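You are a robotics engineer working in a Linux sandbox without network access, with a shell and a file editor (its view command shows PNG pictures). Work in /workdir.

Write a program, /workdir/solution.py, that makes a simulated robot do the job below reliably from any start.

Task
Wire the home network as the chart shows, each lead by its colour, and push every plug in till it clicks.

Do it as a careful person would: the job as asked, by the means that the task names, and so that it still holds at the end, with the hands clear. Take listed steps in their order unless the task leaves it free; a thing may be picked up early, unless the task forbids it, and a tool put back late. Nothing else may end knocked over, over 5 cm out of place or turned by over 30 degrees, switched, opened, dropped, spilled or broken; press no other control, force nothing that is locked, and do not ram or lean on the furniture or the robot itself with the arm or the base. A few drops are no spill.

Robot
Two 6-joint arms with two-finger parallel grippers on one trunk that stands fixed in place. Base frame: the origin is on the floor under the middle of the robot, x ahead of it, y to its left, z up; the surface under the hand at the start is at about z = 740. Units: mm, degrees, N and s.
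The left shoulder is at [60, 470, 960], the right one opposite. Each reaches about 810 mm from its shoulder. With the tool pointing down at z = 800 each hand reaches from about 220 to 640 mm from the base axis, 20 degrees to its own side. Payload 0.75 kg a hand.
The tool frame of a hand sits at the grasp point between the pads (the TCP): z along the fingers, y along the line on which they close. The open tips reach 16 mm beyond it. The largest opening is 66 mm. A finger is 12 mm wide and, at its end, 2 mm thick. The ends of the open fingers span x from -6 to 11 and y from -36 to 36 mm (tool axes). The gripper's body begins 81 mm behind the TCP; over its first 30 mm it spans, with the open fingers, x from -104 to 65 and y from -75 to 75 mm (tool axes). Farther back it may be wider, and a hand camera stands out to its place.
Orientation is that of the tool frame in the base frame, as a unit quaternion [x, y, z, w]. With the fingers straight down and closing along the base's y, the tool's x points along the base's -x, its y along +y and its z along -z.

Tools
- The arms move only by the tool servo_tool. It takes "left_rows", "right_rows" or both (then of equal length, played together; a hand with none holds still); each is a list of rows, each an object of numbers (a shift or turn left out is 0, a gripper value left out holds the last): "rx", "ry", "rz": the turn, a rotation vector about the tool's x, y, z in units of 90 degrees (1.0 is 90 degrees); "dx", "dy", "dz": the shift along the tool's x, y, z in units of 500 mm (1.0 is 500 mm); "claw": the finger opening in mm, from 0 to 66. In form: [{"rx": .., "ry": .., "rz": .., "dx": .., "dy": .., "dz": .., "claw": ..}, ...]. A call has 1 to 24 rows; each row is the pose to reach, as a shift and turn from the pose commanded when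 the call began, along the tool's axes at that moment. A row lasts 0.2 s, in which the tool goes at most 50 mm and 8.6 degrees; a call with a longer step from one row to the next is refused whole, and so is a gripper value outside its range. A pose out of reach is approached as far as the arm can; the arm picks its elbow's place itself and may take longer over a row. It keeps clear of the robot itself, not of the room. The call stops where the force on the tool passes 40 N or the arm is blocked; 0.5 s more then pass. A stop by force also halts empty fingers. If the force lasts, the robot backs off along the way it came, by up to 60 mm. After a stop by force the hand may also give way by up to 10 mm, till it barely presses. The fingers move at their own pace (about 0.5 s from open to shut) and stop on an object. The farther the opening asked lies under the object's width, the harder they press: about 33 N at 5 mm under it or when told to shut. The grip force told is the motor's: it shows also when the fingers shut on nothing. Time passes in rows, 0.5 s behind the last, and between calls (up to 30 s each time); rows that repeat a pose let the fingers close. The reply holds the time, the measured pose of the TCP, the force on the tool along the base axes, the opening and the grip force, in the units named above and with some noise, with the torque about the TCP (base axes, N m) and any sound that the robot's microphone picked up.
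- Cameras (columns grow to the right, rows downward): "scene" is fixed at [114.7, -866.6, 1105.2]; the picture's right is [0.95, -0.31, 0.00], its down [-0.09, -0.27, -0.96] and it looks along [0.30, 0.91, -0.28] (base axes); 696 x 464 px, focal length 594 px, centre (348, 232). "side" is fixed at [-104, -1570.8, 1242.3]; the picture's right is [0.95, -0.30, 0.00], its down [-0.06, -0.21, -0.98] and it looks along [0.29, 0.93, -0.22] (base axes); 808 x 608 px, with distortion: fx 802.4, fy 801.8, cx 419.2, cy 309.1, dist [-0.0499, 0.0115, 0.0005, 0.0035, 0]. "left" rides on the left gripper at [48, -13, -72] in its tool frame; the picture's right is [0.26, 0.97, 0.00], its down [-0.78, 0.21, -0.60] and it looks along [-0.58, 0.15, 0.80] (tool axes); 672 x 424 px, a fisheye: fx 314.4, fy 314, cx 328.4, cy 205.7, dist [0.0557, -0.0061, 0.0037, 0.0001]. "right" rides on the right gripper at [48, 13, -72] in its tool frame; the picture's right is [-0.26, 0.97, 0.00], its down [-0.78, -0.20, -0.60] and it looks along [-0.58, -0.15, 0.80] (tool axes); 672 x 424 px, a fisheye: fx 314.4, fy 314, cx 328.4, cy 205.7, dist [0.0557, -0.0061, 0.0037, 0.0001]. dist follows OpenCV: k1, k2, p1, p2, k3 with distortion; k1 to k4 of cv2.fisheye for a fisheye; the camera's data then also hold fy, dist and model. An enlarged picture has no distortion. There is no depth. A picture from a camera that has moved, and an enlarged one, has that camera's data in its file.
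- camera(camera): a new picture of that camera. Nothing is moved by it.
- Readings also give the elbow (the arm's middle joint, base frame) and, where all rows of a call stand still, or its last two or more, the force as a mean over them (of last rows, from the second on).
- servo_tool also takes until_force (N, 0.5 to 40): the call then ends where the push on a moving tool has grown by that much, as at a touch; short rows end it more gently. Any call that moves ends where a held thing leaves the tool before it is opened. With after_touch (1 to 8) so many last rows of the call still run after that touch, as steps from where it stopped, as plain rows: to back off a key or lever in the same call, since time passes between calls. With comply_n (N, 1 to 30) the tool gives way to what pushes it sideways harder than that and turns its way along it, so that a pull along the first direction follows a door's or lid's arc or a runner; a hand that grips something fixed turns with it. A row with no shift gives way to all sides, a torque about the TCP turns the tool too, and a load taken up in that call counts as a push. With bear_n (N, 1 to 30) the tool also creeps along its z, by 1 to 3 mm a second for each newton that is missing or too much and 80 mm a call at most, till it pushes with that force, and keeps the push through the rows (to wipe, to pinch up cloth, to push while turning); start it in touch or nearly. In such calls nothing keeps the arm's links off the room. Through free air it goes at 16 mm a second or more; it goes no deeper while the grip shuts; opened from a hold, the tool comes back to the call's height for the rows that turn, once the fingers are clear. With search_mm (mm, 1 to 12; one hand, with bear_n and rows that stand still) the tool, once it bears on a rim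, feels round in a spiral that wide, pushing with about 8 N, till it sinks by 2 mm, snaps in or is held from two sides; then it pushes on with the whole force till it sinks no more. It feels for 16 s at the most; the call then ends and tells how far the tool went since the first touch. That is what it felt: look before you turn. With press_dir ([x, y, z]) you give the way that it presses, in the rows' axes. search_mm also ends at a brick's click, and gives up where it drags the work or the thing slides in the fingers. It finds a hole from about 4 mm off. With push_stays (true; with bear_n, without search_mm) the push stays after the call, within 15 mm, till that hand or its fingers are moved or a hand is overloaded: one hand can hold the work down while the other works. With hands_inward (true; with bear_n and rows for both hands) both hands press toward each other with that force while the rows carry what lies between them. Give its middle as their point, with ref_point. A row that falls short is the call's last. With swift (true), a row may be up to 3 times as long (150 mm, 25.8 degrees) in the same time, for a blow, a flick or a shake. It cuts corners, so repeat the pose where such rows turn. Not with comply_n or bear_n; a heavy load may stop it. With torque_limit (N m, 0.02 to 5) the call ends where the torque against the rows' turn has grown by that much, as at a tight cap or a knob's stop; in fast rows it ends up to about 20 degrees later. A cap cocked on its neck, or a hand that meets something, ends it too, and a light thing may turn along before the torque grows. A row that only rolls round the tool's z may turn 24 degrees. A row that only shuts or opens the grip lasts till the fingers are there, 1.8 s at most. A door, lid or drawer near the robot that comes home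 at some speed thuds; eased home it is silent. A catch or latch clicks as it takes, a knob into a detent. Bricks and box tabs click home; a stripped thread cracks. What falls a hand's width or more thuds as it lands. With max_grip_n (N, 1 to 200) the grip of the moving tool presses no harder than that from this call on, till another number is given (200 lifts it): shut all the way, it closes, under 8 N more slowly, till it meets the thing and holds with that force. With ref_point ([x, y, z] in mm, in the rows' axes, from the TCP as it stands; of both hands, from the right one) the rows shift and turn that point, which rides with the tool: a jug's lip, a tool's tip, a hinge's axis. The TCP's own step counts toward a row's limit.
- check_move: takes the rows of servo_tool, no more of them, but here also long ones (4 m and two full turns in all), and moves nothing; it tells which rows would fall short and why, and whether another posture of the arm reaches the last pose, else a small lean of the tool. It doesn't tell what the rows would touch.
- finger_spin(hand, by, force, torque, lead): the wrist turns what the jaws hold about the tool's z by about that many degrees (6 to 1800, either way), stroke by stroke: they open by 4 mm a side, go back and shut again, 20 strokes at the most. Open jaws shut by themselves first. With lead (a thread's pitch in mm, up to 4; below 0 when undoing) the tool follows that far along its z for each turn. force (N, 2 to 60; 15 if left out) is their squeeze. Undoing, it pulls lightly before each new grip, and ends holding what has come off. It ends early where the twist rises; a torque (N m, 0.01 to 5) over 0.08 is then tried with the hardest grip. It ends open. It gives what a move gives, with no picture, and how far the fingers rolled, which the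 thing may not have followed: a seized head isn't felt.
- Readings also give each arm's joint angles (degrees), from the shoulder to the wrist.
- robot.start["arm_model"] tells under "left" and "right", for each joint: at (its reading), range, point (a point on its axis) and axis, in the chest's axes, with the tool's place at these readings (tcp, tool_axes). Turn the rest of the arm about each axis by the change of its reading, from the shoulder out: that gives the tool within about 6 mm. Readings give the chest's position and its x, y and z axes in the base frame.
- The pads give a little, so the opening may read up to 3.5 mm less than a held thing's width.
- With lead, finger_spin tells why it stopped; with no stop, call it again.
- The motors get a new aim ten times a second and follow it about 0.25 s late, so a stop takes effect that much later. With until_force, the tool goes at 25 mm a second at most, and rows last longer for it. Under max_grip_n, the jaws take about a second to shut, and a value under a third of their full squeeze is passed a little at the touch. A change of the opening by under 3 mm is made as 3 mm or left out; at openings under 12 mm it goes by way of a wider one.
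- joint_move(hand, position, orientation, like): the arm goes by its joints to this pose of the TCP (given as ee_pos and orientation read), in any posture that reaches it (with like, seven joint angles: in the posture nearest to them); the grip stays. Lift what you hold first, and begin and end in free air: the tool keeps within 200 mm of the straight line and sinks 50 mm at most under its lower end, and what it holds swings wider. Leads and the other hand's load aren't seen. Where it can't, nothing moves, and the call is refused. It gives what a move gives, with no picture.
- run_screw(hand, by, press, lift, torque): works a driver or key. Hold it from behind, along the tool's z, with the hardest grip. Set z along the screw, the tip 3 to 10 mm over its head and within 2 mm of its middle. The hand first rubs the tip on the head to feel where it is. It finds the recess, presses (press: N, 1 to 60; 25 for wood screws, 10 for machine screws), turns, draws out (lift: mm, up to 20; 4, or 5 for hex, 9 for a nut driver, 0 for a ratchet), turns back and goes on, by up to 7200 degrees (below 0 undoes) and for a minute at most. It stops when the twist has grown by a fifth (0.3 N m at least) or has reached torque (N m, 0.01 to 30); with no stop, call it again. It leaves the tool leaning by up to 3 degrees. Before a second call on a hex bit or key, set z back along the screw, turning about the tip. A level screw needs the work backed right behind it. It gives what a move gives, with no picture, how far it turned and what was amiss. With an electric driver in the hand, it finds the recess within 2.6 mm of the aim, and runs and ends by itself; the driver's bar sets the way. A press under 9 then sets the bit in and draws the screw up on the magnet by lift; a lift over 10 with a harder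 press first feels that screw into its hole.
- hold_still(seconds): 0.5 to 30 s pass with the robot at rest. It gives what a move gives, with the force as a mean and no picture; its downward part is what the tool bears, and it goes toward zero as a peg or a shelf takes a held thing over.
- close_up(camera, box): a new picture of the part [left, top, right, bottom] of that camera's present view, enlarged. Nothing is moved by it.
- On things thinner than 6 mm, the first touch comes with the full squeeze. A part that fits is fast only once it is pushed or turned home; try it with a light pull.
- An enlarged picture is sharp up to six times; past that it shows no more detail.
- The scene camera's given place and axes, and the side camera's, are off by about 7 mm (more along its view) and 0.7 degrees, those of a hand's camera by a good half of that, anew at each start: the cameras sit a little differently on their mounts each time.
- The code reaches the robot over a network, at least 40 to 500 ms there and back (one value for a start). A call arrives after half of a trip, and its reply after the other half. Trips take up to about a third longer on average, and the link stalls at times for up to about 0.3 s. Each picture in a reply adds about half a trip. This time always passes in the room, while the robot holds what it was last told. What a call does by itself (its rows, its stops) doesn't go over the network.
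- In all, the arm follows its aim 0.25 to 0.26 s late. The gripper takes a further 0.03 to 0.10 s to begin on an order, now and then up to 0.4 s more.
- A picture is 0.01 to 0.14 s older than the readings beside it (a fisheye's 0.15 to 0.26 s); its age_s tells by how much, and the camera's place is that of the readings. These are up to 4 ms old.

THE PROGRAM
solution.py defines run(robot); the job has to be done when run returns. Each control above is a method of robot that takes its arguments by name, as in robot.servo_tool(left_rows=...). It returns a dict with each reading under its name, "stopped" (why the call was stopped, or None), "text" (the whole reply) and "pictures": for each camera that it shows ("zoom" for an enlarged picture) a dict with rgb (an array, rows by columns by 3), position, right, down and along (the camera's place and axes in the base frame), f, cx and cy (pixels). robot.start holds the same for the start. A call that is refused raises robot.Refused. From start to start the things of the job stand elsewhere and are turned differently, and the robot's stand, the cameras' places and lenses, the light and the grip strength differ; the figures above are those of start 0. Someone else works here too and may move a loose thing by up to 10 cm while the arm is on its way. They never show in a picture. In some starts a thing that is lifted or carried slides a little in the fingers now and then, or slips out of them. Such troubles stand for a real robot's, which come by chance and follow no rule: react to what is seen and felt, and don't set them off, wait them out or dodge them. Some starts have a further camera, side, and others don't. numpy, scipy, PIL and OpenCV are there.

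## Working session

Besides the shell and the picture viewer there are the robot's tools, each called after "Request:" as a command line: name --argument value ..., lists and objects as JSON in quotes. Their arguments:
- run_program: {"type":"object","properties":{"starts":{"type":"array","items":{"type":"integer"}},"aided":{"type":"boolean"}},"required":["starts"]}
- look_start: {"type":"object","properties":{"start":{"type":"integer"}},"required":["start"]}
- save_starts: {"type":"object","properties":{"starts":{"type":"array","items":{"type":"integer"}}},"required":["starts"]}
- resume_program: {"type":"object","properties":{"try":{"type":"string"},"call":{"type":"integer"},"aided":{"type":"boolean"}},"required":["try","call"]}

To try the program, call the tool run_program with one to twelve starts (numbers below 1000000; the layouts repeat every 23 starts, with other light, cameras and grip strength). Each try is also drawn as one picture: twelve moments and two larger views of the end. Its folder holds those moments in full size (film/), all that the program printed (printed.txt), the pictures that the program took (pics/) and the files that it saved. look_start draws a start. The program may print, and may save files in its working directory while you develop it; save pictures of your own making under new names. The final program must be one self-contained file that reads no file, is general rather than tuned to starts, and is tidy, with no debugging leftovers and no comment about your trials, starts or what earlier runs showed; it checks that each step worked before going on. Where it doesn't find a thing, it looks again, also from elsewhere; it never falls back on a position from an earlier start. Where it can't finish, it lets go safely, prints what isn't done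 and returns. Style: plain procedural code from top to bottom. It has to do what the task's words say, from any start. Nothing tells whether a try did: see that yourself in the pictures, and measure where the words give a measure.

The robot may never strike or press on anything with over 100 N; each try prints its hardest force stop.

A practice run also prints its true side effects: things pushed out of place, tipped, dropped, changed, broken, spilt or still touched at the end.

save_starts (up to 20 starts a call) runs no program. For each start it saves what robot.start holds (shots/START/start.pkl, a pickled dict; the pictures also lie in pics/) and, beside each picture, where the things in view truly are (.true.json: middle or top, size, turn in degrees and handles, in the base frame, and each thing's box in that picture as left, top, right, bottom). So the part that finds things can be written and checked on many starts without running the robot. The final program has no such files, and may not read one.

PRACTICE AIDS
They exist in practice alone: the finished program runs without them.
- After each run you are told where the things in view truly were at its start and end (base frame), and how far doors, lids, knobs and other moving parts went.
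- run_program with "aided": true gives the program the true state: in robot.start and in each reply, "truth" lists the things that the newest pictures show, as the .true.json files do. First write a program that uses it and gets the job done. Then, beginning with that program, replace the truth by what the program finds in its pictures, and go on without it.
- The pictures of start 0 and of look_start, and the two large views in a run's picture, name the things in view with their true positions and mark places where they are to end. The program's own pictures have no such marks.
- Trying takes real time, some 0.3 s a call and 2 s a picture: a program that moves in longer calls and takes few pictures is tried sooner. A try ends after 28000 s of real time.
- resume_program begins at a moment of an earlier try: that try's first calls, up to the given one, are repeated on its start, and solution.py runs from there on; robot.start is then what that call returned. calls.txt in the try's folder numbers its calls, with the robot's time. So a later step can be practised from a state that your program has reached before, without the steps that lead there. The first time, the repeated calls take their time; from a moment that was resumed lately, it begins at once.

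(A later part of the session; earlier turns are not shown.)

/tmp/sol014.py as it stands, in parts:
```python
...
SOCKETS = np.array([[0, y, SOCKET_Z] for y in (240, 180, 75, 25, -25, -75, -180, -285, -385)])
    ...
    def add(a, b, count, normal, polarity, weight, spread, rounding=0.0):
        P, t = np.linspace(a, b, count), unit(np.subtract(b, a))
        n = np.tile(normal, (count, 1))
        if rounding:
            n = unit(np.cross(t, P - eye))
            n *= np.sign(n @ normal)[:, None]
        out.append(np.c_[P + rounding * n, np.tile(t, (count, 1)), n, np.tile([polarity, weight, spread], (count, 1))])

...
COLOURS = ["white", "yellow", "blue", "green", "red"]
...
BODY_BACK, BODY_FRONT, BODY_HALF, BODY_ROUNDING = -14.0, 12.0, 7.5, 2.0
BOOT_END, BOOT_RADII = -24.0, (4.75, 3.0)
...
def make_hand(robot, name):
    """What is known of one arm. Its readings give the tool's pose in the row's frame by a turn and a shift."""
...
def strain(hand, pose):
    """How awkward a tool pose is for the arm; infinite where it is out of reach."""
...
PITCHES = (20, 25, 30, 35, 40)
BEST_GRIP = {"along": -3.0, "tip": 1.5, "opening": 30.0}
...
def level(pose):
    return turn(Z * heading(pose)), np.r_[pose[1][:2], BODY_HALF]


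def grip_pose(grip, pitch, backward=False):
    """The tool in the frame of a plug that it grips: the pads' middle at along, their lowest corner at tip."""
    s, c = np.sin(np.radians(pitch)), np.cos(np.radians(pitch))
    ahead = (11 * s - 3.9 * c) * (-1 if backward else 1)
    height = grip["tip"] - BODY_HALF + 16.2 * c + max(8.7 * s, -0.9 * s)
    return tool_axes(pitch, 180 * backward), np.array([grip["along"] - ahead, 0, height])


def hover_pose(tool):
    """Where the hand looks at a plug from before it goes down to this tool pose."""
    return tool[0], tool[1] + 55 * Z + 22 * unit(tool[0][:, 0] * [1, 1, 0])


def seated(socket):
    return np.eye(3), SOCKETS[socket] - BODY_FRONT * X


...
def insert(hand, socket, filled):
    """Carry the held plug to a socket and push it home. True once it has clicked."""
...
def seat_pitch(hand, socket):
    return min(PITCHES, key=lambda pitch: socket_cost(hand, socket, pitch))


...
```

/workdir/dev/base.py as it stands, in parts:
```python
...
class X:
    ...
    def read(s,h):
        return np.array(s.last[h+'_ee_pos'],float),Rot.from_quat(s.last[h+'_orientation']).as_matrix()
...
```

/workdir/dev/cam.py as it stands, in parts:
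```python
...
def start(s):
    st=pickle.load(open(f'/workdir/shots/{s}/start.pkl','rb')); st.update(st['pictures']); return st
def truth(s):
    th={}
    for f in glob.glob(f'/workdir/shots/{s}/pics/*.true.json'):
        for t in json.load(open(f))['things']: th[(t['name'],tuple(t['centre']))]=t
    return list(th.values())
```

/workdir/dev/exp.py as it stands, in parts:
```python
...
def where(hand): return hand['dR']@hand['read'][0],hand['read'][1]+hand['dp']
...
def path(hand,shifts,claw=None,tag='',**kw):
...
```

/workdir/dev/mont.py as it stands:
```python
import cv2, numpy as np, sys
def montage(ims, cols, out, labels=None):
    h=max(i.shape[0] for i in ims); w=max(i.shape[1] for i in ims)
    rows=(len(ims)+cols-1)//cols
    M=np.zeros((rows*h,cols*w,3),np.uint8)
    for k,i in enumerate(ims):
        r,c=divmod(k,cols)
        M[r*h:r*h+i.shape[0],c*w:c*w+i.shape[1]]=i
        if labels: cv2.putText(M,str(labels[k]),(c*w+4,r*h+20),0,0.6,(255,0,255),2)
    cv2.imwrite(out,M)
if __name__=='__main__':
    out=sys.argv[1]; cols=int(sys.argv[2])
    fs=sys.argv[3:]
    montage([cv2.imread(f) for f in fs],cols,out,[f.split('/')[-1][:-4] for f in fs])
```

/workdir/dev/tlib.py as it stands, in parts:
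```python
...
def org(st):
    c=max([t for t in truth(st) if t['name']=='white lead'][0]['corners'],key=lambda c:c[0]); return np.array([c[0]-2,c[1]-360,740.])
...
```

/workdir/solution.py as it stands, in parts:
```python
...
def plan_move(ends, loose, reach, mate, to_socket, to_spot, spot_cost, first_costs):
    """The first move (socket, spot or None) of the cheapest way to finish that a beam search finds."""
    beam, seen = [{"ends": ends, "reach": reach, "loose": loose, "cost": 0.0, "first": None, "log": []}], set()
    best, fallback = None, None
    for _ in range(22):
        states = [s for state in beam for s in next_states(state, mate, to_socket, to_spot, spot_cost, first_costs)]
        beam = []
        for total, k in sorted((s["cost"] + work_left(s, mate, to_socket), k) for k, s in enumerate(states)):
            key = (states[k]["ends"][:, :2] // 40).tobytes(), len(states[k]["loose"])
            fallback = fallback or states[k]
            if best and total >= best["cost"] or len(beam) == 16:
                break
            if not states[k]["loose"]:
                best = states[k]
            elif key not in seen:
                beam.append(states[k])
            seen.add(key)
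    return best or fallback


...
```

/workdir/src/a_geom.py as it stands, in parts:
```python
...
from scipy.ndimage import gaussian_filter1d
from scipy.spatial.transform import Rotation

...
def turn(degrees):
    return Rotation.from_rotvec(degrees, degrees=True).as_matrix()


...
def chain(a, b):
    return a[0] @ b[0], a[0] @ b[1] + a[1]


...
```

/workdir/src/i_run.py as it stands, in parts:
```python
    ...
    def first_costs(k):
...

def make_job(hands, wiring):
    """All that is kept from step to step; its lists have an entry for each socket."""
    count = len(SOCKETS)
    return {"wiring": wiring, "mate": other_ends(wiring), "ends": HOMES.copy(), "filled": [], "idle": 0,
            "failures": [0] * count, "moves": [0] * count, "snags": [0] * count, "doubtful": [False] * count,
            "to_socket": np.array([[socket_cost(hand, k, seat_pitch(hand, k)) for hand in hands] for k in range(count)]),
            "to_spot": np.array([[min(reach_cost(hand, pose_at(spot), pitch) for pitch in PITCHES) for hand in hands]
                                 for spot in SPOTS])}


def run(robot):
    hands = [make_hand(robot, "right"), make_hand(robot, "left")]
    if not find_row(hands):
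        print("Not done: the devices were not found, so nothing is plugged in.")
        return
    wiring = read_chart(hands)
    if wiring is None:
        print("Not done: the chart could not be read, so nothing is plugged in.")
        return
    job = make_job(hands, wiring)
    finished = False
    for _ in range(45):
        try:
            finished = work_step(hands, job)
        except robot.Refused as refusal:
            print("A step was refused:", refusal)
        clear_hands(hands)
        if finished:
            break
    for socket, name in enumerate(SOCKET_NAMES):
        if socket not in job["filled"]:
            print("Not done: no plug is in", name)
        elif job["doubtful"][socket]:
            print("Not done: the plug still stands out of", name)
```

View /workdir/start0/pics/000_scene.png

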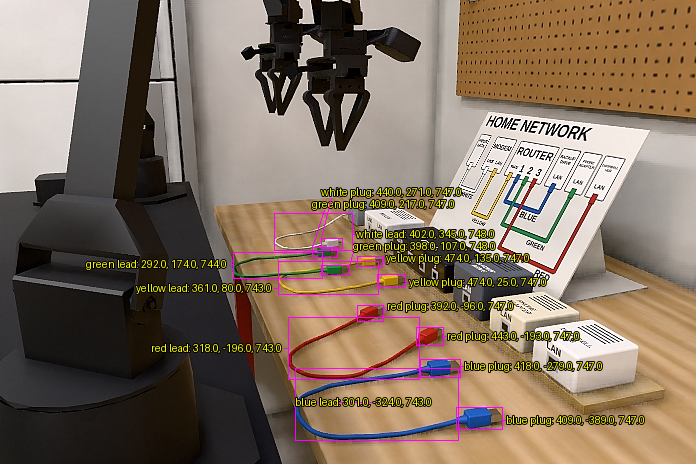

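View /workdir/viz/a.png

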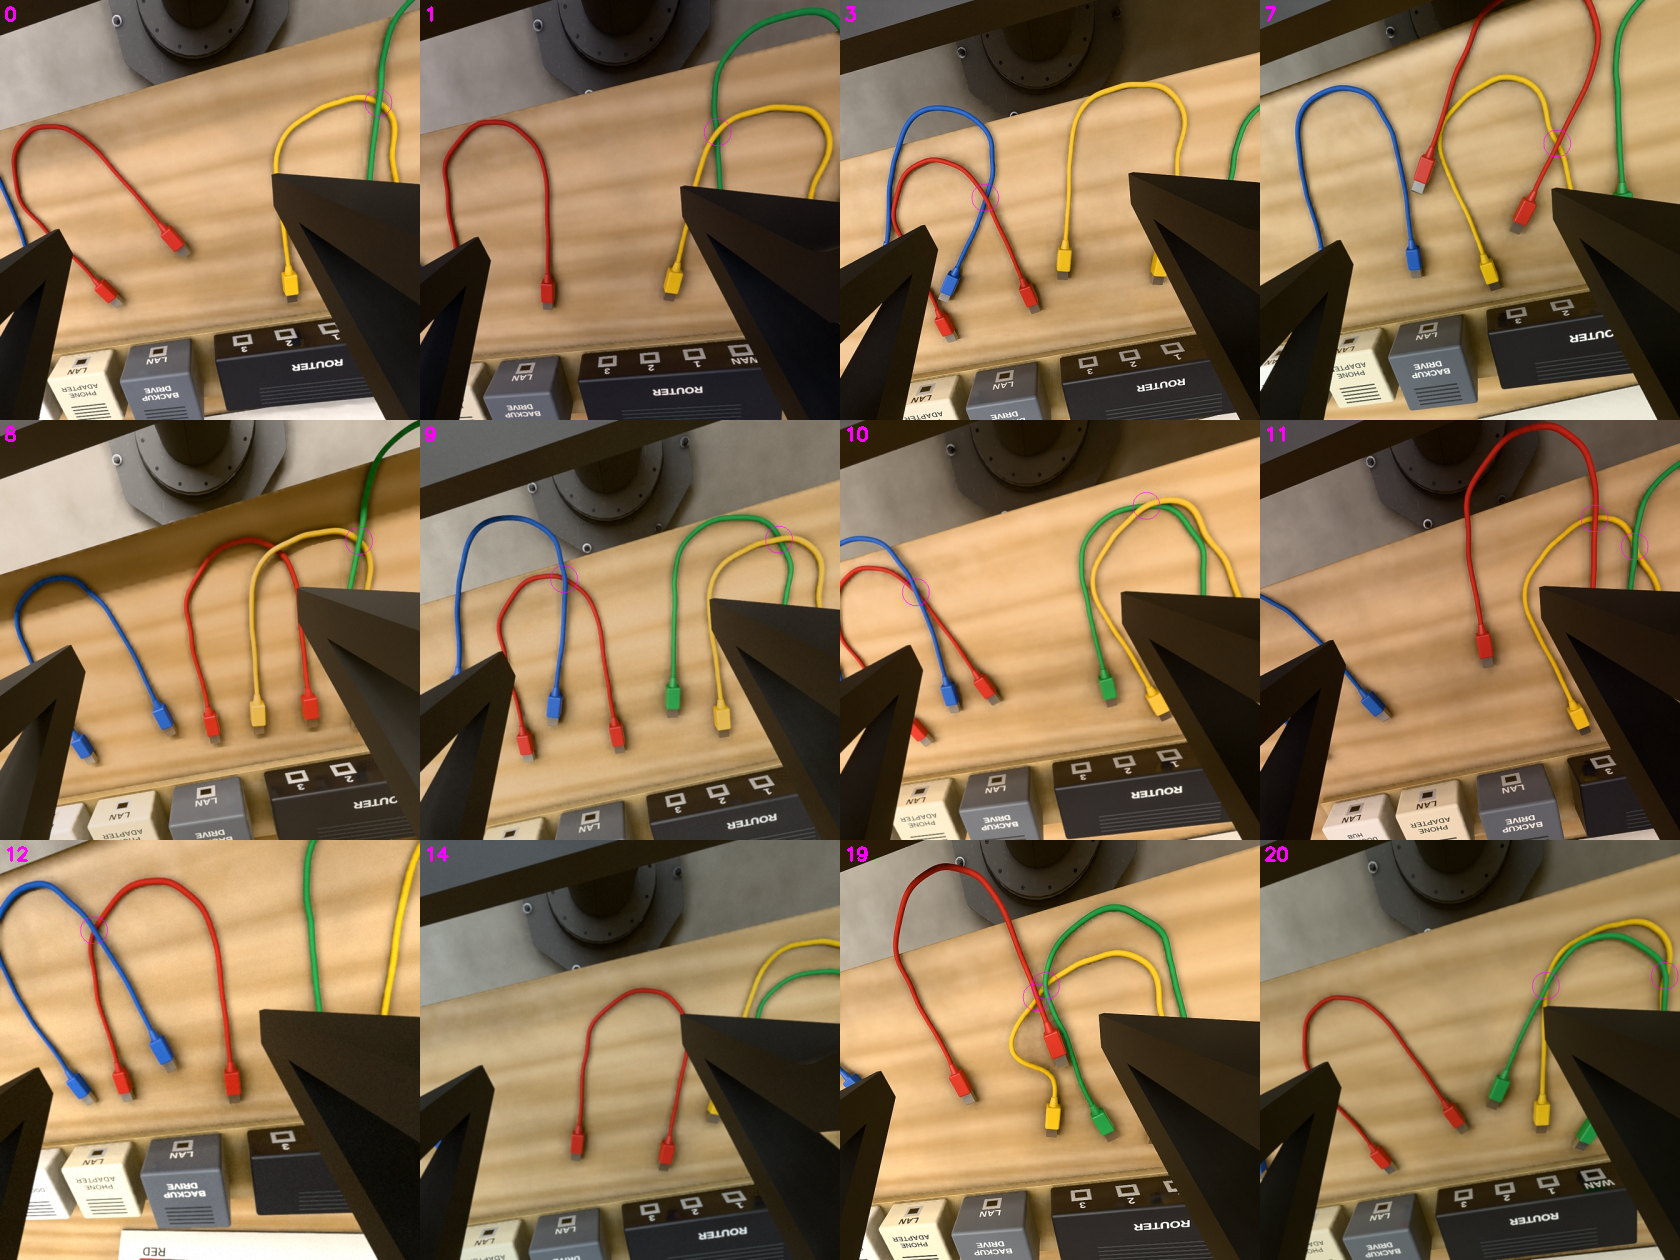

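```bash
cd /workdir && cp -r src /tmp/src_ctx4 && cat > src/h_plan.py <<'EOF'
# The plan is made on a table of lead ends: row k holds x, y and heading of the plug that belongs in socket k, and
# the last row the white lead's fixed end. over[a, b] tells whether lead a lies on lead b.
CORD_LENGTH = 363.0
HOMES = np.array([[-BODY_FRONT, y, 0] for y in SOCKETS[:, 1]] + [[-BOOT_END - 5, 360, 0]])
SPOTS = np.array([[x, y, 0] for x in range(-60, -165, -25) for y in range(-440, 301, 20)], float)
TABLE_EDGE = 240.0
HOOK_COST = 5.0


def pose_at(end):
    return turn(Z * end[2]), np.r_[end[:2], BODY_HALF]


def cord_paths(ends, mate):
    """For each end, about where its lead lies."""
    a = np.radians(ends[:, 2])
    back = -np.c_[np.cos(a), np.sin(a)]
    boot = ends[:, :2] - BOOT_END * back
    span = np.linalg.norm(boot - boot[mate], axis=1)[:, None]
    handle = boot + 0.573 * np.sqrt(np.maximum(CORD_LENGTH ** 2 - span ** 2, 0)) * back
    t = np.linspace(0, 1, 26)[:, None]
    weights = np.hstack([(1 - t) ** 3, 3 * t * (1 - t) ** 2, 3 * t * t * (1 - t), t ** 3])
    cord = weights @ np.stack([boot, handle, handle[mate], boot[mate]], 1)
    return np.concatenate([ends[:, None, :2], cord, ends[mate, None, :2]], 1)


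def distances(places, paths):
    """From each place to each path."""
    return cdist(places[:, :2], paths.reshape(-1, 2)).reshape(len(places), len(paths), -1).min(2)


def clutter(places, paths, lead):
    """For each place and each end: what it costs to grip that end there, among the other leads."""
    return (3 * np.exp(-(distances(places, paths) / 26) ** 2)[:, None] * (lead[:, None] != lead)).max(2)


def misfit(place, socket, ends, mate):
    """By how many mm an end at place comes too near to crossing its lead's other end, or too far from it."""
    other = ends[mate[socket]]
    apart = (place[..., 1] - other[1]) * np.sign(HOMES[socket, 1] - HOMES[mate[socket], 1])
    return np.maximum(0, np.maximum(65 - apart, np.linalg.norm(place[..., :2] - other[:2], axis=-1) - 290))


def natural_heading(place, socket, ends, mate):
    """How a loose end at place is turned outward by its cord."""
    spread = np.hypot(*(place[:2] - ends[mate[socket], :2]))
    return min(max(0.3 * (spread - 130), 0), 60) * np.sign(HOMES[socket, 1] - HOMES[mate[socket], 1])


def tangle(places, socket, state, lead):
    """What it costs to carry an end to each place while other leads lie on its own: past their plugs, it hooks them."""
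    upper = state["ends"][state["over"][lead, lead[socket]], 1]
    beyond = (places[:, 1, None] - upper) * np.sign(upper - state["ends"][socket, 1])
    return (0.25 + HOOK_COST * np.clip(beyond / 30 + 0.5, 0, 1)).sum(1)


def after_move(job, state, socket, place, reach, cost):
    """The state once an end lies at place; reach is None where that is its socket."""
    ends, reaches, loose, over = (state[key].copy() for key in ("ends", "reach", "loose", "over"))
    mate, lead = job["mate"], job["lead"]
    ends[socket], reaches[socket], loose[socket] = place, reach, reach is not None
    for k in (socket, mate[socket]):
        if loose[k]:
            ends[k, 2] = natural_heading(ends[k], k, ends, mate)
    paths, own = cord_paths(ends, mate), lead[socket]
    apart = np.zeros(len(COLOURS))
    apart[lead] = distances(paths[socket], paths).min(0)
    apart[own] = np.inf
    over[:, own] &= apart < 25
    over[own] = over[own] & (apart < 25) | (apart < 14) & ~over[:, own]
    return {"ends": ends, "reach": reaches, "loose": loose, "over": over, "paths": paths, "cost": state["cost"] + cost,
            "moves": state["moves"] + [(socket, None if reach is None else place)]}


def work_left(job, state):
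    """A guess at the cost of finishing."""
    ends, loose, mate, lead = state["ends"], state["loose"], job["mate"], job["lead"]
    state["covered"] = np.diag(clutter(ends, state["paths"], lead))
    in_way = state["over"][lead][:, lead] & ((ends[:, 1, None] - ends[:, 1]) * (ends[:, 1, None] - HOMES[:, 1]) < 0)
    cost = (0.8 * state["covered"] + np.where(loose, 0.5, HOOK_COST) @ in_way)[loose].sum()
    for k in np.flatnonzero(loose):
        reach = state["reach"][k]
        cost += 1 + min((reach + job["to_socket"][k]).min(), reach.min() + 1.4, 9)
        if k < mate[k] and loose[mate[k]]:
            off = min(misfit(HOMES[j], j, ends, mate) for j in (k, mate[k]))
            cost += min((off / 20) ** 2, 1.2 + off / 150)
    return cost


def next_states(job, state, first_costs):
    """The states one move on: each loose end into its socket, or onto the best spot in each part of the table."""
    ends, mate, lead, to_spot = state["ends"], job["mate"], job["lead"], job["to_spot"]
    crowded = clutter(SPOTS, state["paths"], lead)
    for k in np.flatnonzero(state["loose"]):
        reach = state["reach"][k]
        if state["moves"]:
            direct = state["covered"][k] + (reach + job["to_socket"][k]).min()
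            spots = state["covered"][k] + (reach + to_spot).min(1) + crowded[:, k]
        else:
            direct, spots = first_costs[k]
        direct += 1 + (misfit(HOMES[k], k, ends, mate) / 20) ** 2 * state["loose"][mate[k]]
        direct += tangle(HOMES[k][None], k, state, lead)[0]
        if direct < 40:
            yield after_move(job, state, k, HOMES[k], None, direct)
        spots = 1 + spots + job["spot_cost"] + (misfit(SPOTS, k, ends, mate) / 20) ** 2 + tangle(SPOTS, k, state, lead)
        spots += 3 * (reach.min() < 1) * (np.linalg.norm(SPOTS[:, :2] - ends[k, :2], axis=1) < 35)
        merit = spots + abs(SPOTS[:, 1] - HOMES[k, 1]) / 300 + np.minimum((to_spot + job["to_socket"][k]).min(1), 1.6)
        limit = min(merit.min() + 4, 40)
        while merit.min() < limit:
            best = merit.argmin()
            yield after_move(job, state, k, SPOTS[best], to_spot[best], spots[best])
            merit[abs(SPOTS[:, 1] - SPOTS[best, 1]) < 50] = np.inf


def plan_moves(job, state, first_costs):
    """The moves (socket, spot or None) of the cheapest way to finish that a beam search finds."""
    beam, seen, best, fallback = [state], set(), None, None
    for _ in range(24):
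        states = [s for state in beam for s in next_states(job, state, first_costs)]
        beam = []
        for total, k in sorted((s["cost"] + work_left(job, s), k) for k, s in enumerate(states)):
            state = states[k]
            key = (state["ends"][:, 1] // 40).tobytes(), state["loose"].tobytes(), state["over"].tobytes()
            fallback = fallback or state
            if best and total >= best["cost"] or len(beam) == 40:
                break
            if not state["loose"].any():
                best = state
            elif key not in seen:
                beam.append(state)
            seen.add(key)
    return (best or fallback or {"moves": []})["moves"]


def reach_cost(hand, plug_pose, pitch, backward=False):
    tool = chain(level(plug_pose), grip_pose(BEST_GRIP, pitch, backward))
    return strain(hand, tool) + 0.3 * strain(hand, hover_pose(tool))


def socket_cost(hand, socket, pitch):
    return 1.5 * strain(hand, chain(seated(socket), grip_pose(BEST_GRIP, pitch))) + abs(pitch - 25) / 60


def reach_costs(hands, places):
    """For each place and each hand, how awkward it is to grip a plug there."""
    return np.array([[min(reach_cost(hand, pose_at(place), pitch) for pitch in PITCHES) for hand in hands]
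                     for place in places])


def make_job(hands, wiring):
    """All that is kept from step to step; its lists have an entry for each socket."""
    count = len(SOCKETS)
    mate, lead = np.zeros(len(HOMES), int), np.zeros(len(HOMES), int)
    for number, colour in enumerate(COLOURS):
        pair = (wiring[colour] + [count])[:2]
        mate[pair], lead[pair] = pair[::-1], number
    overhang = np.maximum(0, TABLE_EDGE + 170 + hands[0]["shift"][0] - SPOTS[:, 0])
    return {"wiring": wiring, "mate": mate, "lead": lead, "ends": HOMES.copy(), "filled": [], "idle": 0,
            "failures": [0] * count, "moves": [0] * count, "snags": [0] * count, "doubtful": [False] * count,
            "to_socket": np.array([[socket_cost(hand, k, seat_pitch(hand, k)) for hand in hands] for k in range(count)]),
            "to_spot": reach_costs(hands, SPOTS), "spot_cost": overhang / 100 + 0.15 * (SPOTS[:, 0] > -80)}


EOF
sed -i 's/^from scipy.spatial.transform import Rotation/from scipy.spatial.distance import cdist\nfrom scipy.spatial.transform import Rotation/' src/a_geom.py
python3 - <<'EOF'
import re
s=open('/workdir/src/i_run.py').read()
a=s.index('def make_job'); b=s.index('def run(robot)')
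s=s[:a]+s[b:]
open('/workdir/src/i_run.py','w').write(s)
EOF
cat > dev/t_plan.py <<'EOF'
import sys; sys.path.insert(0,'/workdir/dev')
from tlib import *
import tlib
class R_: pass
r=R_(); r.start=start(0)
hands=[make_hand(r,'right'),make_hand(r,'left')]
wiring=dict(white=[0],yellow=[1,2],blue=[3,6],green=[4,7],red=[5,8])
name={k:c[0]+('B' if k==min(v) else 'A') for c,v in wiring.items() for k in v}
for s in map(int,sys.argv[1:]):
    O=org(s); T=truth(s); ends=HOMES.copy()
    for h in hands: h['shift']=-O
    for c,v in wiring.items():
        ends[v]=sorted([(*(np.array(t['centre'])-O)[:2],(t['yaw']+270)%360-180) for t in T if t['name']==c+' plug'],key=lambda a:-a[1])
    job=make_job(hands,wiring); lead=job['lead']; paths=cord_paths(ends,job['mate'])
    touch=np.zeros((5,5),bool)
    for k in range(10): touch[lead[k],lead]=distances(paths[k],paths).min(0)<14
    reach=np.minimum(reach_costs(hands,ends),6)
    for order in ([0,1,2,3,4],[4,3,2,1,0]):
        o=np.array(order); over=touch&(o[:,None]>o)
        st=dict(ends=ends,reach=reach,loose=np.arange(10)<9,over=over,paths=paths,cost=0,moves=[])
        cl=clutter(SPOTS,paths,lead); cn=np.diag(clutter(ends,paths,lead))
        fc={k:(cn[k]+(reach[k]+job['to_socket'][k]).min(),cn[k]+(reach[k]+job['to_spot']).min(1)+cl[:,k]) for k in range(9)}
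        t1=time.time(); M=plan_moves(job,st,fc); dt=time.time()-t1
        txt=[]
        for k,p in M:
            q=HOMES[k] if p is None else p; tg=tangle(q[None],k,st,lead)[0]; cv=np.diag(clutter(st['ends'],st['paths'],lead))[k]
            txt.append(f"{name[k]}{'!' if p is None else '(%d,%d)'%tuple(p[:2])}"+(f'<T{tg:.1f}>' if tg>1.1 else '')+(f'<c{cv:.1f}>' if cv>1.2 else ''))
            st=after_move(job,st,k,q,None if p is None else np.zeros(2),0)
        print(s,','.join(COLOURS[a][0]+'/'+COLOURS[b][0] for a,b in zip(*np.nonzero(over))),f"{dt:.0f}s n={len(M)}",' '.join(txt),flush=True)
EOF
(python3 dev/t_plan.py 0 1 2 3 4 5 > /tmp/p1.txt &  python3 dev/t_plan.py 6 7 8 9 10 11 > /tmp/p2.txt; wait); cat /tmp/p1.txt /tmp/p2.txt
```

```text
0 g/y 4s n=16 yB(-85,140) gA(-110,-60) yA! gA(-85,-100) bB(-85,-160) gB! bA(-160,-220) bB(-135,20) wB! yB! rA! gA(-135,-80) rB! gA! bB! bA!
0 y/g 5s n=17 yA(-85,-40) yB(-85,40) gA(-135,-80) yB(-85,140) yA! gB! wB! yB! bB(-85,-140) rA! bA(-85,-260) bB(-135,20) rB! gA(-60,-200) bA! bB! gA!<c1.5>
1 g/y 3s n=13 rB! rA! gA(-135,-100) gB(-110,-20) wB! yB! yA! gB! gA! bB(-60,-160) bA(-60,-220) bB! bA!
1 y/g 4s n=17 yB(-60,300) yA(-110,220) gA(-85,-80) gB(-85,0) yA! gA(-85,-200) gB! yB! wB! rB! rA! gA! bB(-60,-160) bA(-60,-220) bB(-110,20) bB! bA!
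2 r/y 5s n=17 gB(-85,140) gA(-160,-100) wB! yB! bB(-110,-120) gB(-85,20) yA! rB! rA! gB! bA(-60,-260) bB(-135,20)<c2.2> bA(-160,-240) gA(-60,-220) gA! bA! bB!
2 y/r 5s n=19 yA(-85,-40) gA(-160,-80) gB(-110,100) yB! bB(-85,-180) bA(-85,-240) wB! gB(-85,20) yA! gA(-110,-120) rB! gA(-60,-140) gB! bB(-135,20) bB! bA(-110,-100) rA!<c1.3> gA! bA!<c1.4>
3 r/b 4s n=14 gA(-85,-40) gA(-60,-80) rA! rB(-60,-320) wB! bB(-160,-100) gB(-110,200) yB! yA! gB! gA! rB! bA! bB!<c1.3>
3 b/r 4s n=15 gA(-85,-40) gA(-60,-80) bB(-160,-100) wB! rA! rB(-85,-220) rB(-60,-320) gB(-110,200) yB! yA! gB! gA! rB! bA! bB!<c1.3>
4  4s n=15 yA(-135,-40) rB! rA! gA(-135,-100) bB(-60,-160) bA(-60,-220) gB(-60,0) gA! wB! yB! yA! bB(-135,-20) gB! bA! bB!
4  4s n=15 yA(-135,-40) rB! rA! gA(-135,-100) bB(-60,-160) bA(-60,-220) gB(-60,0) gA! wB! yB! yA! bB(-135,-20) gB! bA! bB!
5  5s n=18 gA(-135,60) yA(-135,-40) rB! gB(-110,120) gA(-85,-160) gB(-110,60) wB! gA(-85,-200) gB(-85,-140) yB! yA! gB! bB(-85,-140) bA! bB(-110,20) rA! gA!<c1.3> bB!
5  4s n=18 gA(-135,60) yA(-135,-40) rB! gB(-110,120) gA(-85,-160) gB(-110,60) wB! gA(-85,-200) gB(-85,-140) yB! yA! gB! bB(-85,-140) bA! bB(-110,20) rA! gA!<c1.3> bB!
6  5s n=15 bB(-60,-100) gA(-85,-60) yB! gB(-85,120) wB! gA(-160,-100) yA! gB! rA! bA(-85,-240) bB! bA(-110,-60) rB! gA! bA!<c2.8>
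6  4s n=15 bB(-60,-100) gA(-85,-60) yB! gB(-85,120) wB! gA(-160,-100) yA! gB! rA! bA(-85,-240) bB! bA(-110,-60) rB! gA! bA!<c2.8>
7 r/y 5s n=18 bA(-60,-240) gA(-60,100) rB(-160,40) yA(-60,-60) gA(-135,-100) wB! gB(-60,80) gB(-110,60) yB! gB! yA! bB(-85,-80) bB! bA(-60,-60) gA! bA! rB! rA!
7 y/r 5s n=18 yA(-60,-60) gA(-135,-100) bA(-60,-240) wB! yB(-60,100) yA(-60,40) rB! gB! yB! yA! bB(-85,20) bA(-60,-180) bB(-60,120) bA(-110,20) rA! gA! bA! bB!
8 g/y,r/y 7s n=24 bB(-110,-240) bB(-110,-200) bA(-110,-260) wB! gB(-85,120) gA(-85,60) yB! rB(-160,-80) gA(-60,-60) yA(-85,0) bB(-110,-100) bA(-85,-360) rA(-85,-280) bA! gB(-85,60) yA(-110,120) gA(-110,-220) bB! gB! yA! rA(-85,-340) gA! rB!<c2.9> rA!
8 y/g,y/r 4s n=14 wB! yB! yA(-85,40) rB! bB(-110,-40) bA(-85,-220) rA! gA(-135,-100) yA(-85,140) bB! gB! yA! gA! bA!
9 g/y,r/b 3s n=11 rA! rB! gA(-60,-220) bB(-110,-60) bA! wB! gB! yB! yA! bB! gA!
9 y/g,b/r 3s n=12 wB! yB! yA(-85,120) bB(-60,-60) bA! rA! gA(-85,-240)<c2.2> bB! gB! gA! rB! yA!
10 g/y,r/b 3s n=12 rA! rB(-85,-260) gA(-85,-160) gB! bB(-110,-80) wB! yB! yA! rB! gA!<c1.3> bA! bB!<c2.2>
10 y/g,b/r 4s n=15 yB! yA(-110,120) gA(-85,-120) bB(-85,-60) bA(-110,-220) gB! yA! bB! bA(-60,-80) rA! wB! rB(-60,-320) gA! bA! rB!
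11 g/y,r/y 4s n=14 rA(-85,-280) gA(-110,-160) wB! gA(-85,-200) gB(-85,-140) yB! yA! rB! gB! bB(-85,-140) bA! bB! rA! gA!
11 y/g,y/r 4s n=16 bB(-85,-160) yB! yA(-60,120) rB! gA(-110,-120) gB! yA! wB! bA(-85,-220) bB! gA(-85,-160) bA(-85,-120) rA(-85,-360) gA! bA! rA!
```

```bash
cd /workdir && python3 - <<'EOF'
s=open('src/h_plan.py').read()
def rep(a,b,new):
    global s
    i=s.index(a); j=s.index(b,i); s=s[:i]+new+s[j:]
rep('def misfit','def tangle','''def misfit(job, socket, place, other):
    """What it costs that an end at place comes too near to crossing its lead's other end, or too far from it."""
    d = place[..., :2] - other[..., :2]
    return (np.maximum(0, np.maximum(65 - d[..., 1] * job["side"][socket], np.hypot(d[..., 0], d[..., 1]) - 290)) / 20) ** 2


def natural_heading(job, socket, place, other):
    """How a loose end at place is turned outward by its cord."""
    return min(max(0.3 * (np.hypot(*(place[:2] - other[:2])) - 130), 0), 60) * job["side"][socket]


''')
s=s.replace("natural_heading(ends[k], k, ends, mate)","natural_heading(job, k, ends[k], ends[mate[k]])")
rep('    cost = (0.8 * state["covered"]','def next_states','''    spot = np.where(loose, cdist(ends[:, :2], SPOTS[:, :2]).argmin(1), -1)
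    alone = np.where(loose, (state["reach"] + job["finishing"][np.arange(len(ends)), spot[mate]]).min(1), np.inf)
    alone = np.minimum(alone, alone[mate]) / (1 + loose[mate])
    return (alone + 0.8 * state["covered"] + np.where(loose, 0.5, HOOK_COST) @ in_way)[loose].sum()


''')
s=s.replace('(misfit(HOMES[k], k, ends, mate) / 20) ** 2 *','misfit(job, k, HOMES[k], ends[mate[k]]) *')
s=s.replace('(misfit(SPOTS, k, ends, mate) / 20) ** 2','misfit(job, k, SPOTS, ends[mate[k]])')
rep('def make_job','    overhang','''def finishing_costs(job):
    """What it costs to finish a lead, were it alone on the table, once a hand has gripped one of its ends.

    By that end, the spot of the other end (the last one is its socket) and the hand.
    """
    lift = np.vstack([job["to_spot"], [np.inf, np.inf]])
    costs = np.full((len(HOMES), len(lift), 2), 30.0)
    for k in list(range(len(SOCKETS))) * 5:
        other = job["mate"][k]
        left = np.minimum(lift[:, None] + costs[k], lift + costs[other][:, None]).min(2)
        left += misfit(job, k, np.vstack([SPOTS, HOMES[k]])[:, None], np.vstack([SPOTS, HOMES[other]]))
        left[-1, -1] = 0
        lay = np.vstack([job["to_spot"] + job["spot_cost"][:, None], job["to_socket"][k]])
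        costs[k] = np.minimum(1 + (left[..., None] + lay[:, None]).min(0), 30)
    return costs


def make_job(hands, wiring):
    """All that is kept from step to step; its lists have an entry for each socket."""
    count = len(SOCKETS)
    mate, lead = np.zeros(len(HOMES), int), np.zeros(len(HOMES), int)
    for number, colour in enumerate(COLOURS):
        pair = (wiring[colour] + [count])[:2]
        mate[pair], lead[pair] = pair[::-1], number
''')
i=s.index('    return {"wiring"')
s=s[:i]+'''    job = {"wiring": wiring, "mate": mate, "lead": lead, "side": np.sign(HOMES[:, 1] - HOMES[mate, 1]),
           "ends": HOMES.copy(), "filled": [], "idle": 0,
           "failures": [0] * count, "moves": [0] * count, "snags": [0] * count, "doubtful": [False] * count,
           "to_socket": np.array([[socket_cost(hand, k, seat_pitch(hand, k)) for hand in hands] for k in range(count)]),
           "to_spot": reach_costs(hands, SPOTS), "spot_cost": overhang / 100 + 0.15 * (SPOTS[:, 0] > -80)}
    return dict(job, finishing=finishing_costs(job))


'''
s=s.replace('return (best or fallback or {"moves": []})["moves"]','return best or fallback')
s=s.replace('len(beam) == 40','len(beam) == BEAM').replace('HOOK_COST = 5.0','HOOK_COST = 5.0\nBEAM = 40')
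open('src/h_plan.py','w').write(s)
t=open('dev/t_plan.py').read()
t=t.replace("M=plan_moves(job,st,fc);","B=plan_moves(job,st,fc); M=B['moves'];").replace('n={len(M)}"','n={len(M)} c={B[\'cost\']:.1f}"').replace("class R_","import os; tlib.BEAM=int(os.environ.get('B',40))\nclass R_")
open('dev/t_plan.py','w').write(t)
EOF
(python3 dev/t_plan.py 0 1 2 5 7 8 > /tmp/p1.txt &  B=200 python3 dev/t_plan.py 0 1 2 5 7 8 > /tmp/p2.txt; wait); cat /tmp/p1.txt; echo; cat /tmp/p2.txt
```

```text
0 g/y 3s n=13 c=21.4 yB(-85,140) rB! bB(-85,-140) wB! bA! bB(-110,-40) rA! gA(-135,-80) yA! bB! gB! yB! gA!
0 y/g 4s n=20 c=29.2 yA(-85,-40) yB(-85,40) wB! rB! rA(-110,-260) bB(-85,-140) bA(-85,-200) yB(-135,20) gA(-85,120) yB(-110,60) yA(-110,0) bB(-60,-20) bA! rA! gA(-135,-80) gB! gA! yB! yA! bB!<c2.6>
1 g/y 3s n=14 c=22.6 rB! rA! gA(-135,-100) gB(-110,-20) wB! yB! yA! gB! gA! bB(-60,-160) bA(-60,-220) bB(-110,20) bA! bB!
1 y/g 3s n=16 c=25.2 yB(-60,300) yA(-110,220) rB! rA! gA(-135,-80) gB(-110,0) gB! yA! yB! wB! gA! bB(-60,-160) bA(-60,-220) bB(-110,20) bA! bB!
2 r/y 3s n=14 c=26.2 gB(-85,140) gA(-160,-100) yB! wB! gB! yA! rB! rA! gA! bB(-60,-160) bA(-60,-220) bB(-110,0) bA! bB!
2 y/r 4s n=20 c=31.2 gB(-85,140) yB! wB! rA(-85,-220) yA(-110,0) rB! bB(-85,-140) bA(-85,-280) bB(-60,-20) yA(-160,-40) gA(-110,0) yA(-85,80) bA! rA! gA(-60,-140) bB! yA(-160,120) gB! yA! gA!
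5  4s n=17 c=30.2 yB(-110,40) yA(-110,-20) rB! wB! gA(-160,-60) yB! yA! gB(-110,0) gA(-85,-180) gB! gA(-60,-220) bB(-85,-140) bA! bB(-110,20) rA! gA! bB!
5  4s n=17 c=30.2 yB(-110,40) yA(-110,-20) rB! wB! gA(-160,-60) yB! yA! gB(-110,0) gA(-85,-180) gB! gA(-60,-220) bB(-85,-140) bA! bB(-110,20) rA! gA! bB!
7 r/y 5s n=24 c=36.9 wB! rB(-60,-40) yA(-85,-80) bB(-60,-220) gB(-60,120) yB! rB(-160,-80) gA(-60,-20) gB(-60,40) yA(-60,100) rB! gA(-60,-160) gA(-60,-120) gB! yA(-60,60) bB(-135,0) yA! rA(-60,-240) bA(-60,-180) bA(-110,-180) bA! rA! gA! bB!
7 y/r 3s n=17 c=26.8 yB(-60,120) yA(-60,0) wB! yA! rB! gA(-60,-20) gA(-60,-120) gB! yB! bB(-85,20) bA(-60,-180) bB(-60,120) bA(-110,20) rA! gA! bA! bB!
8 g/y,r/y 5s n=23 c=33.8 bB(-110,-240) bB(-60,-260) wB! gB(-85,180) gA(-85,80) rA(-110,-200) rB(-160,-140) rA! gA(-85,120) yB(-110,60) yA(-110,0) gA(-85,-100) gB! yB! gA(-135,-80) rB(-85,-100) bB(-160,-120) gA! yA! bA! rB(-85,-220) bB!<c1.7> rB!
8 y/g,y/r 3s n=15 c=21.9 wB! yB! yA(-85,40) rB! bB(-110,-40) rA(-85,-220) bA! rA! gA(-135,-100) bB(-110,0) yA(-110,-60) gB! yA! gA! bB!

0 g/y 13s n=13 c=21.4 yB(-85,140) rB! bB(-85,-140) bA! bB(-110,-40) rA! gA(-135,-80) yA! bB! gB! wB! yB! gA!
0 y/g 15s n=14 c=23.2 yB(-85,120) gA(-110,20) yA! wB! rB! bB(-85,-140) bA! bB(-85,-20) rA! gA(-135,-80) bB! gB! yB! gA!
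1 g/y 12s n=13 c=22.9 rB! rA! gA(-135,-100) gB(-110,-20) wB! yB! yA! gB! gA! bB(-60,-160) bA(-60,-220) bB! bA!
1 y/g 14s n=15 c=24.9 wB! yB(-60,300) yA(-160,220) rB! rA! gA(-135,-80) gB(-110,0) gB! gA! bB(-60,-160) bA(-60,-220) bB! bA! yA! yB!
2 r/y 13s n=14 c=26.2 gB(-85,140) wB! gA(-160,-100) yB! gB! yA! rB! rA! gA! bB(-60,-160) bA(-60,-220) bB(-110,0) bA! bB!
2 y/r 13s n=14 c=25.7 gB(-85,140) wB! gA(-160,-100) yB! gB! yA! rB! rA! gA! bB(-60,-160) bA(-60,-220) bB(-110,0) bA! bB!
5  14s n=16 c=28.9 rA(-85,-220) yB(-110,40) yA(-110,-20) wB! gA(-160,-60) yB! yA! gB(-110,0) bB(-110,-100) bA! rA! gA! gB(-85,-220) bB! gB! rB!
5  14s n=16 c=28.9 rA(-85,-220) yB(-110,40) yA(-110,-20) wB! gA(-160,-60) yB! yA! gB(-110,0) bB(-110,-100) bA! rA! gA! gB(-85,-220) bB! gB! rB!
7 r/y 14s n=18 c=25.6 wB! bA(-60,-240) rA(-60,-300) rB(-60,-140) rA! rB(-60,-300) yA(-60,-60) yB(-60,120) bB(-110,-100) bA! yA! bB! gA(-85,-80) gB! yB! gA(-60,-240) rB! gA!
7 y/r 12s n=15 c=22.3 yB(-60,120) yA(-60,0) wB! yA! rB! bB(-60,0) bA(-60,-120) bB! rA! bA! gA(-85,-40) gA(-60,-140) gB! yB! gA!
8 g/y,r/y 17s n=21 c=27.1 rA(-85,-260) rB(-160,-140) rA! wB! gB(-85,180) yB(-85,60) gA(-110,120) yA(-85,0) rB(-85,-260) gA(-110,-100) gB! gA(-110,-160) yB! bB(-85,-80) rB(-160,-320) gA! bA! yA! bB! rB(-85,-100) rB!
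8 y/g,y/r 11s n=14 c=20.1 gB(-85,60) wB! yB! yA(-110,120) rB! bB(-110,-40) rA(-85,-220) bA! rA! gA(-135,-100) bB! gB! yA! gA!
```

```bash
cd /workdir && python3 - <<'EOF'
s=open('src/h_plan.py').read()
s=s.replace('BEAM = 40','BEAM = 40\nW, WAY, CAP, COV = 1.0, 0.5, 99, 0.8')
s=s.replace('np.where(loose, 0.5, HOOK_COST)','np.where(loose, WAY, HOOK_COST)').replace('0.8 * state["covered"]','COV * state["covered"]')
s=s.replace('''        beam = []
        for total, k in sorted((s["cost"] + work_left(job, s), k) for k, s in enumerate(states)):
            state = states[k]
''','''        beam, kinds = [], []
        for total, k in sorted((s["cost"] + W * work_left(job, s), k) for k, s in enumerate(states)):
            state = states[k]
''').replace('''            if best and total >= best["cost"] or len(beam) == BEAM:
                break
''','''            if len(beam) == BEAM:
                break
            if best and state["cost"] + (total - state["cost"]) / W >= best["cost"]:
                continue
''').replace('''            elif key not in seen:
                beam.append(state)
            seen.add(key)''','''            elif key not in seen and kinds.count(key[1]) < CAP:
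                beam.append(state)
                kinds.append(key[1])
                seen.add(key)''')
open('src/h_plan.py','w').write(s)
t=open('dev/t_plan.py').read()
t=t.replace("class R_","exec(os.environ.get('P',''),tlib.__dict__)\nclass R_")
open('dev/t_plan.py','w').write(t)
EOF
t(){ echo "$1: $(P="$1" python3 dev/t_plan.py 0 2 5 7 8 11 | grep -o 'n=[0-9]* c=[0-9.]*' | tr '=' ' ' | awk '{n+=$2;c+=$4; s=s" "$4} END{print n/NR,c/NR,s}')"; }
(t "W=1.0"; t "W=1.3"; t "W=1.7"; t "WAY=1.2"; t "W=1.3;WAY=1.2" ) & (t "CAP=4"; t "CAP=4;W=1.3"; t "CAP=8;W=1.3;WAY=1.2"; t "CAP=8;WAY=2"; t "CAP=8;W=1.15;WAY=1.5;COV=0.5"); wait
```

```text
CAP=4: 13.5 22.2083  21.4 26.1 29.5 25.7 29.4 29.4 1.1 30.9 1.2 26.2 25.8 19.8
W=1.0: 17.3333 27.625  21.4 29.2 26.2 31.2 30.2 30.2 36.9 26.8 33.8 21.9 22.1 21.6
W=1.3: 16.1667 26.6167  21.4 27.5 31.6 25.2 29.6 29.6 32.5 27.2 30.1 21.0 22.1 21.6
CAP=4;W=1.3: 16.6667 28.2833  21.4 27.6 29.5 32.0 27.6 27.6 36.9 33.0 31.9 26.3 25.8 19.8
W=1.7: 15.8333 26.475  21.4 27.5 29.6 25.2 29.6 29.6 32.5 28.8 28.8 21.0 22.1 21.6
CAP=8;W=1.3;WAY=1.2: 15.75 26.625  21.4 27.5 27.6 41.2 28.9 28.9 36.7 1.1 30.1 21.6 30.5 24.0
WAY=1.2: 13.8333 22.0917  23.6 30.1 26.2 25.2 30.2 30.2 1.1 1.1 33.5 20.2 22.1 21.6
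CAP=8;WAY=2: 12.5 19.225  24.2 29.3 29.8 27.4 32.0 32.0 1.1 1.1 2.9 28.2 1.1 21.6
W=1.3;WAY=1.2: 15.5833 25.25  21.4 27.5 30.6 25.2 29.6 29.6 1.1 29.2 33.9 20.2 33.1 21.6
CAP=8;W=1.15;WAY=1.5;COV=0.5: 15.1667 25.25  23.6 27.8 28.3 27.9 29.5 29.5 37.4 1.1 25.9 21.6 30.6 19.8
```

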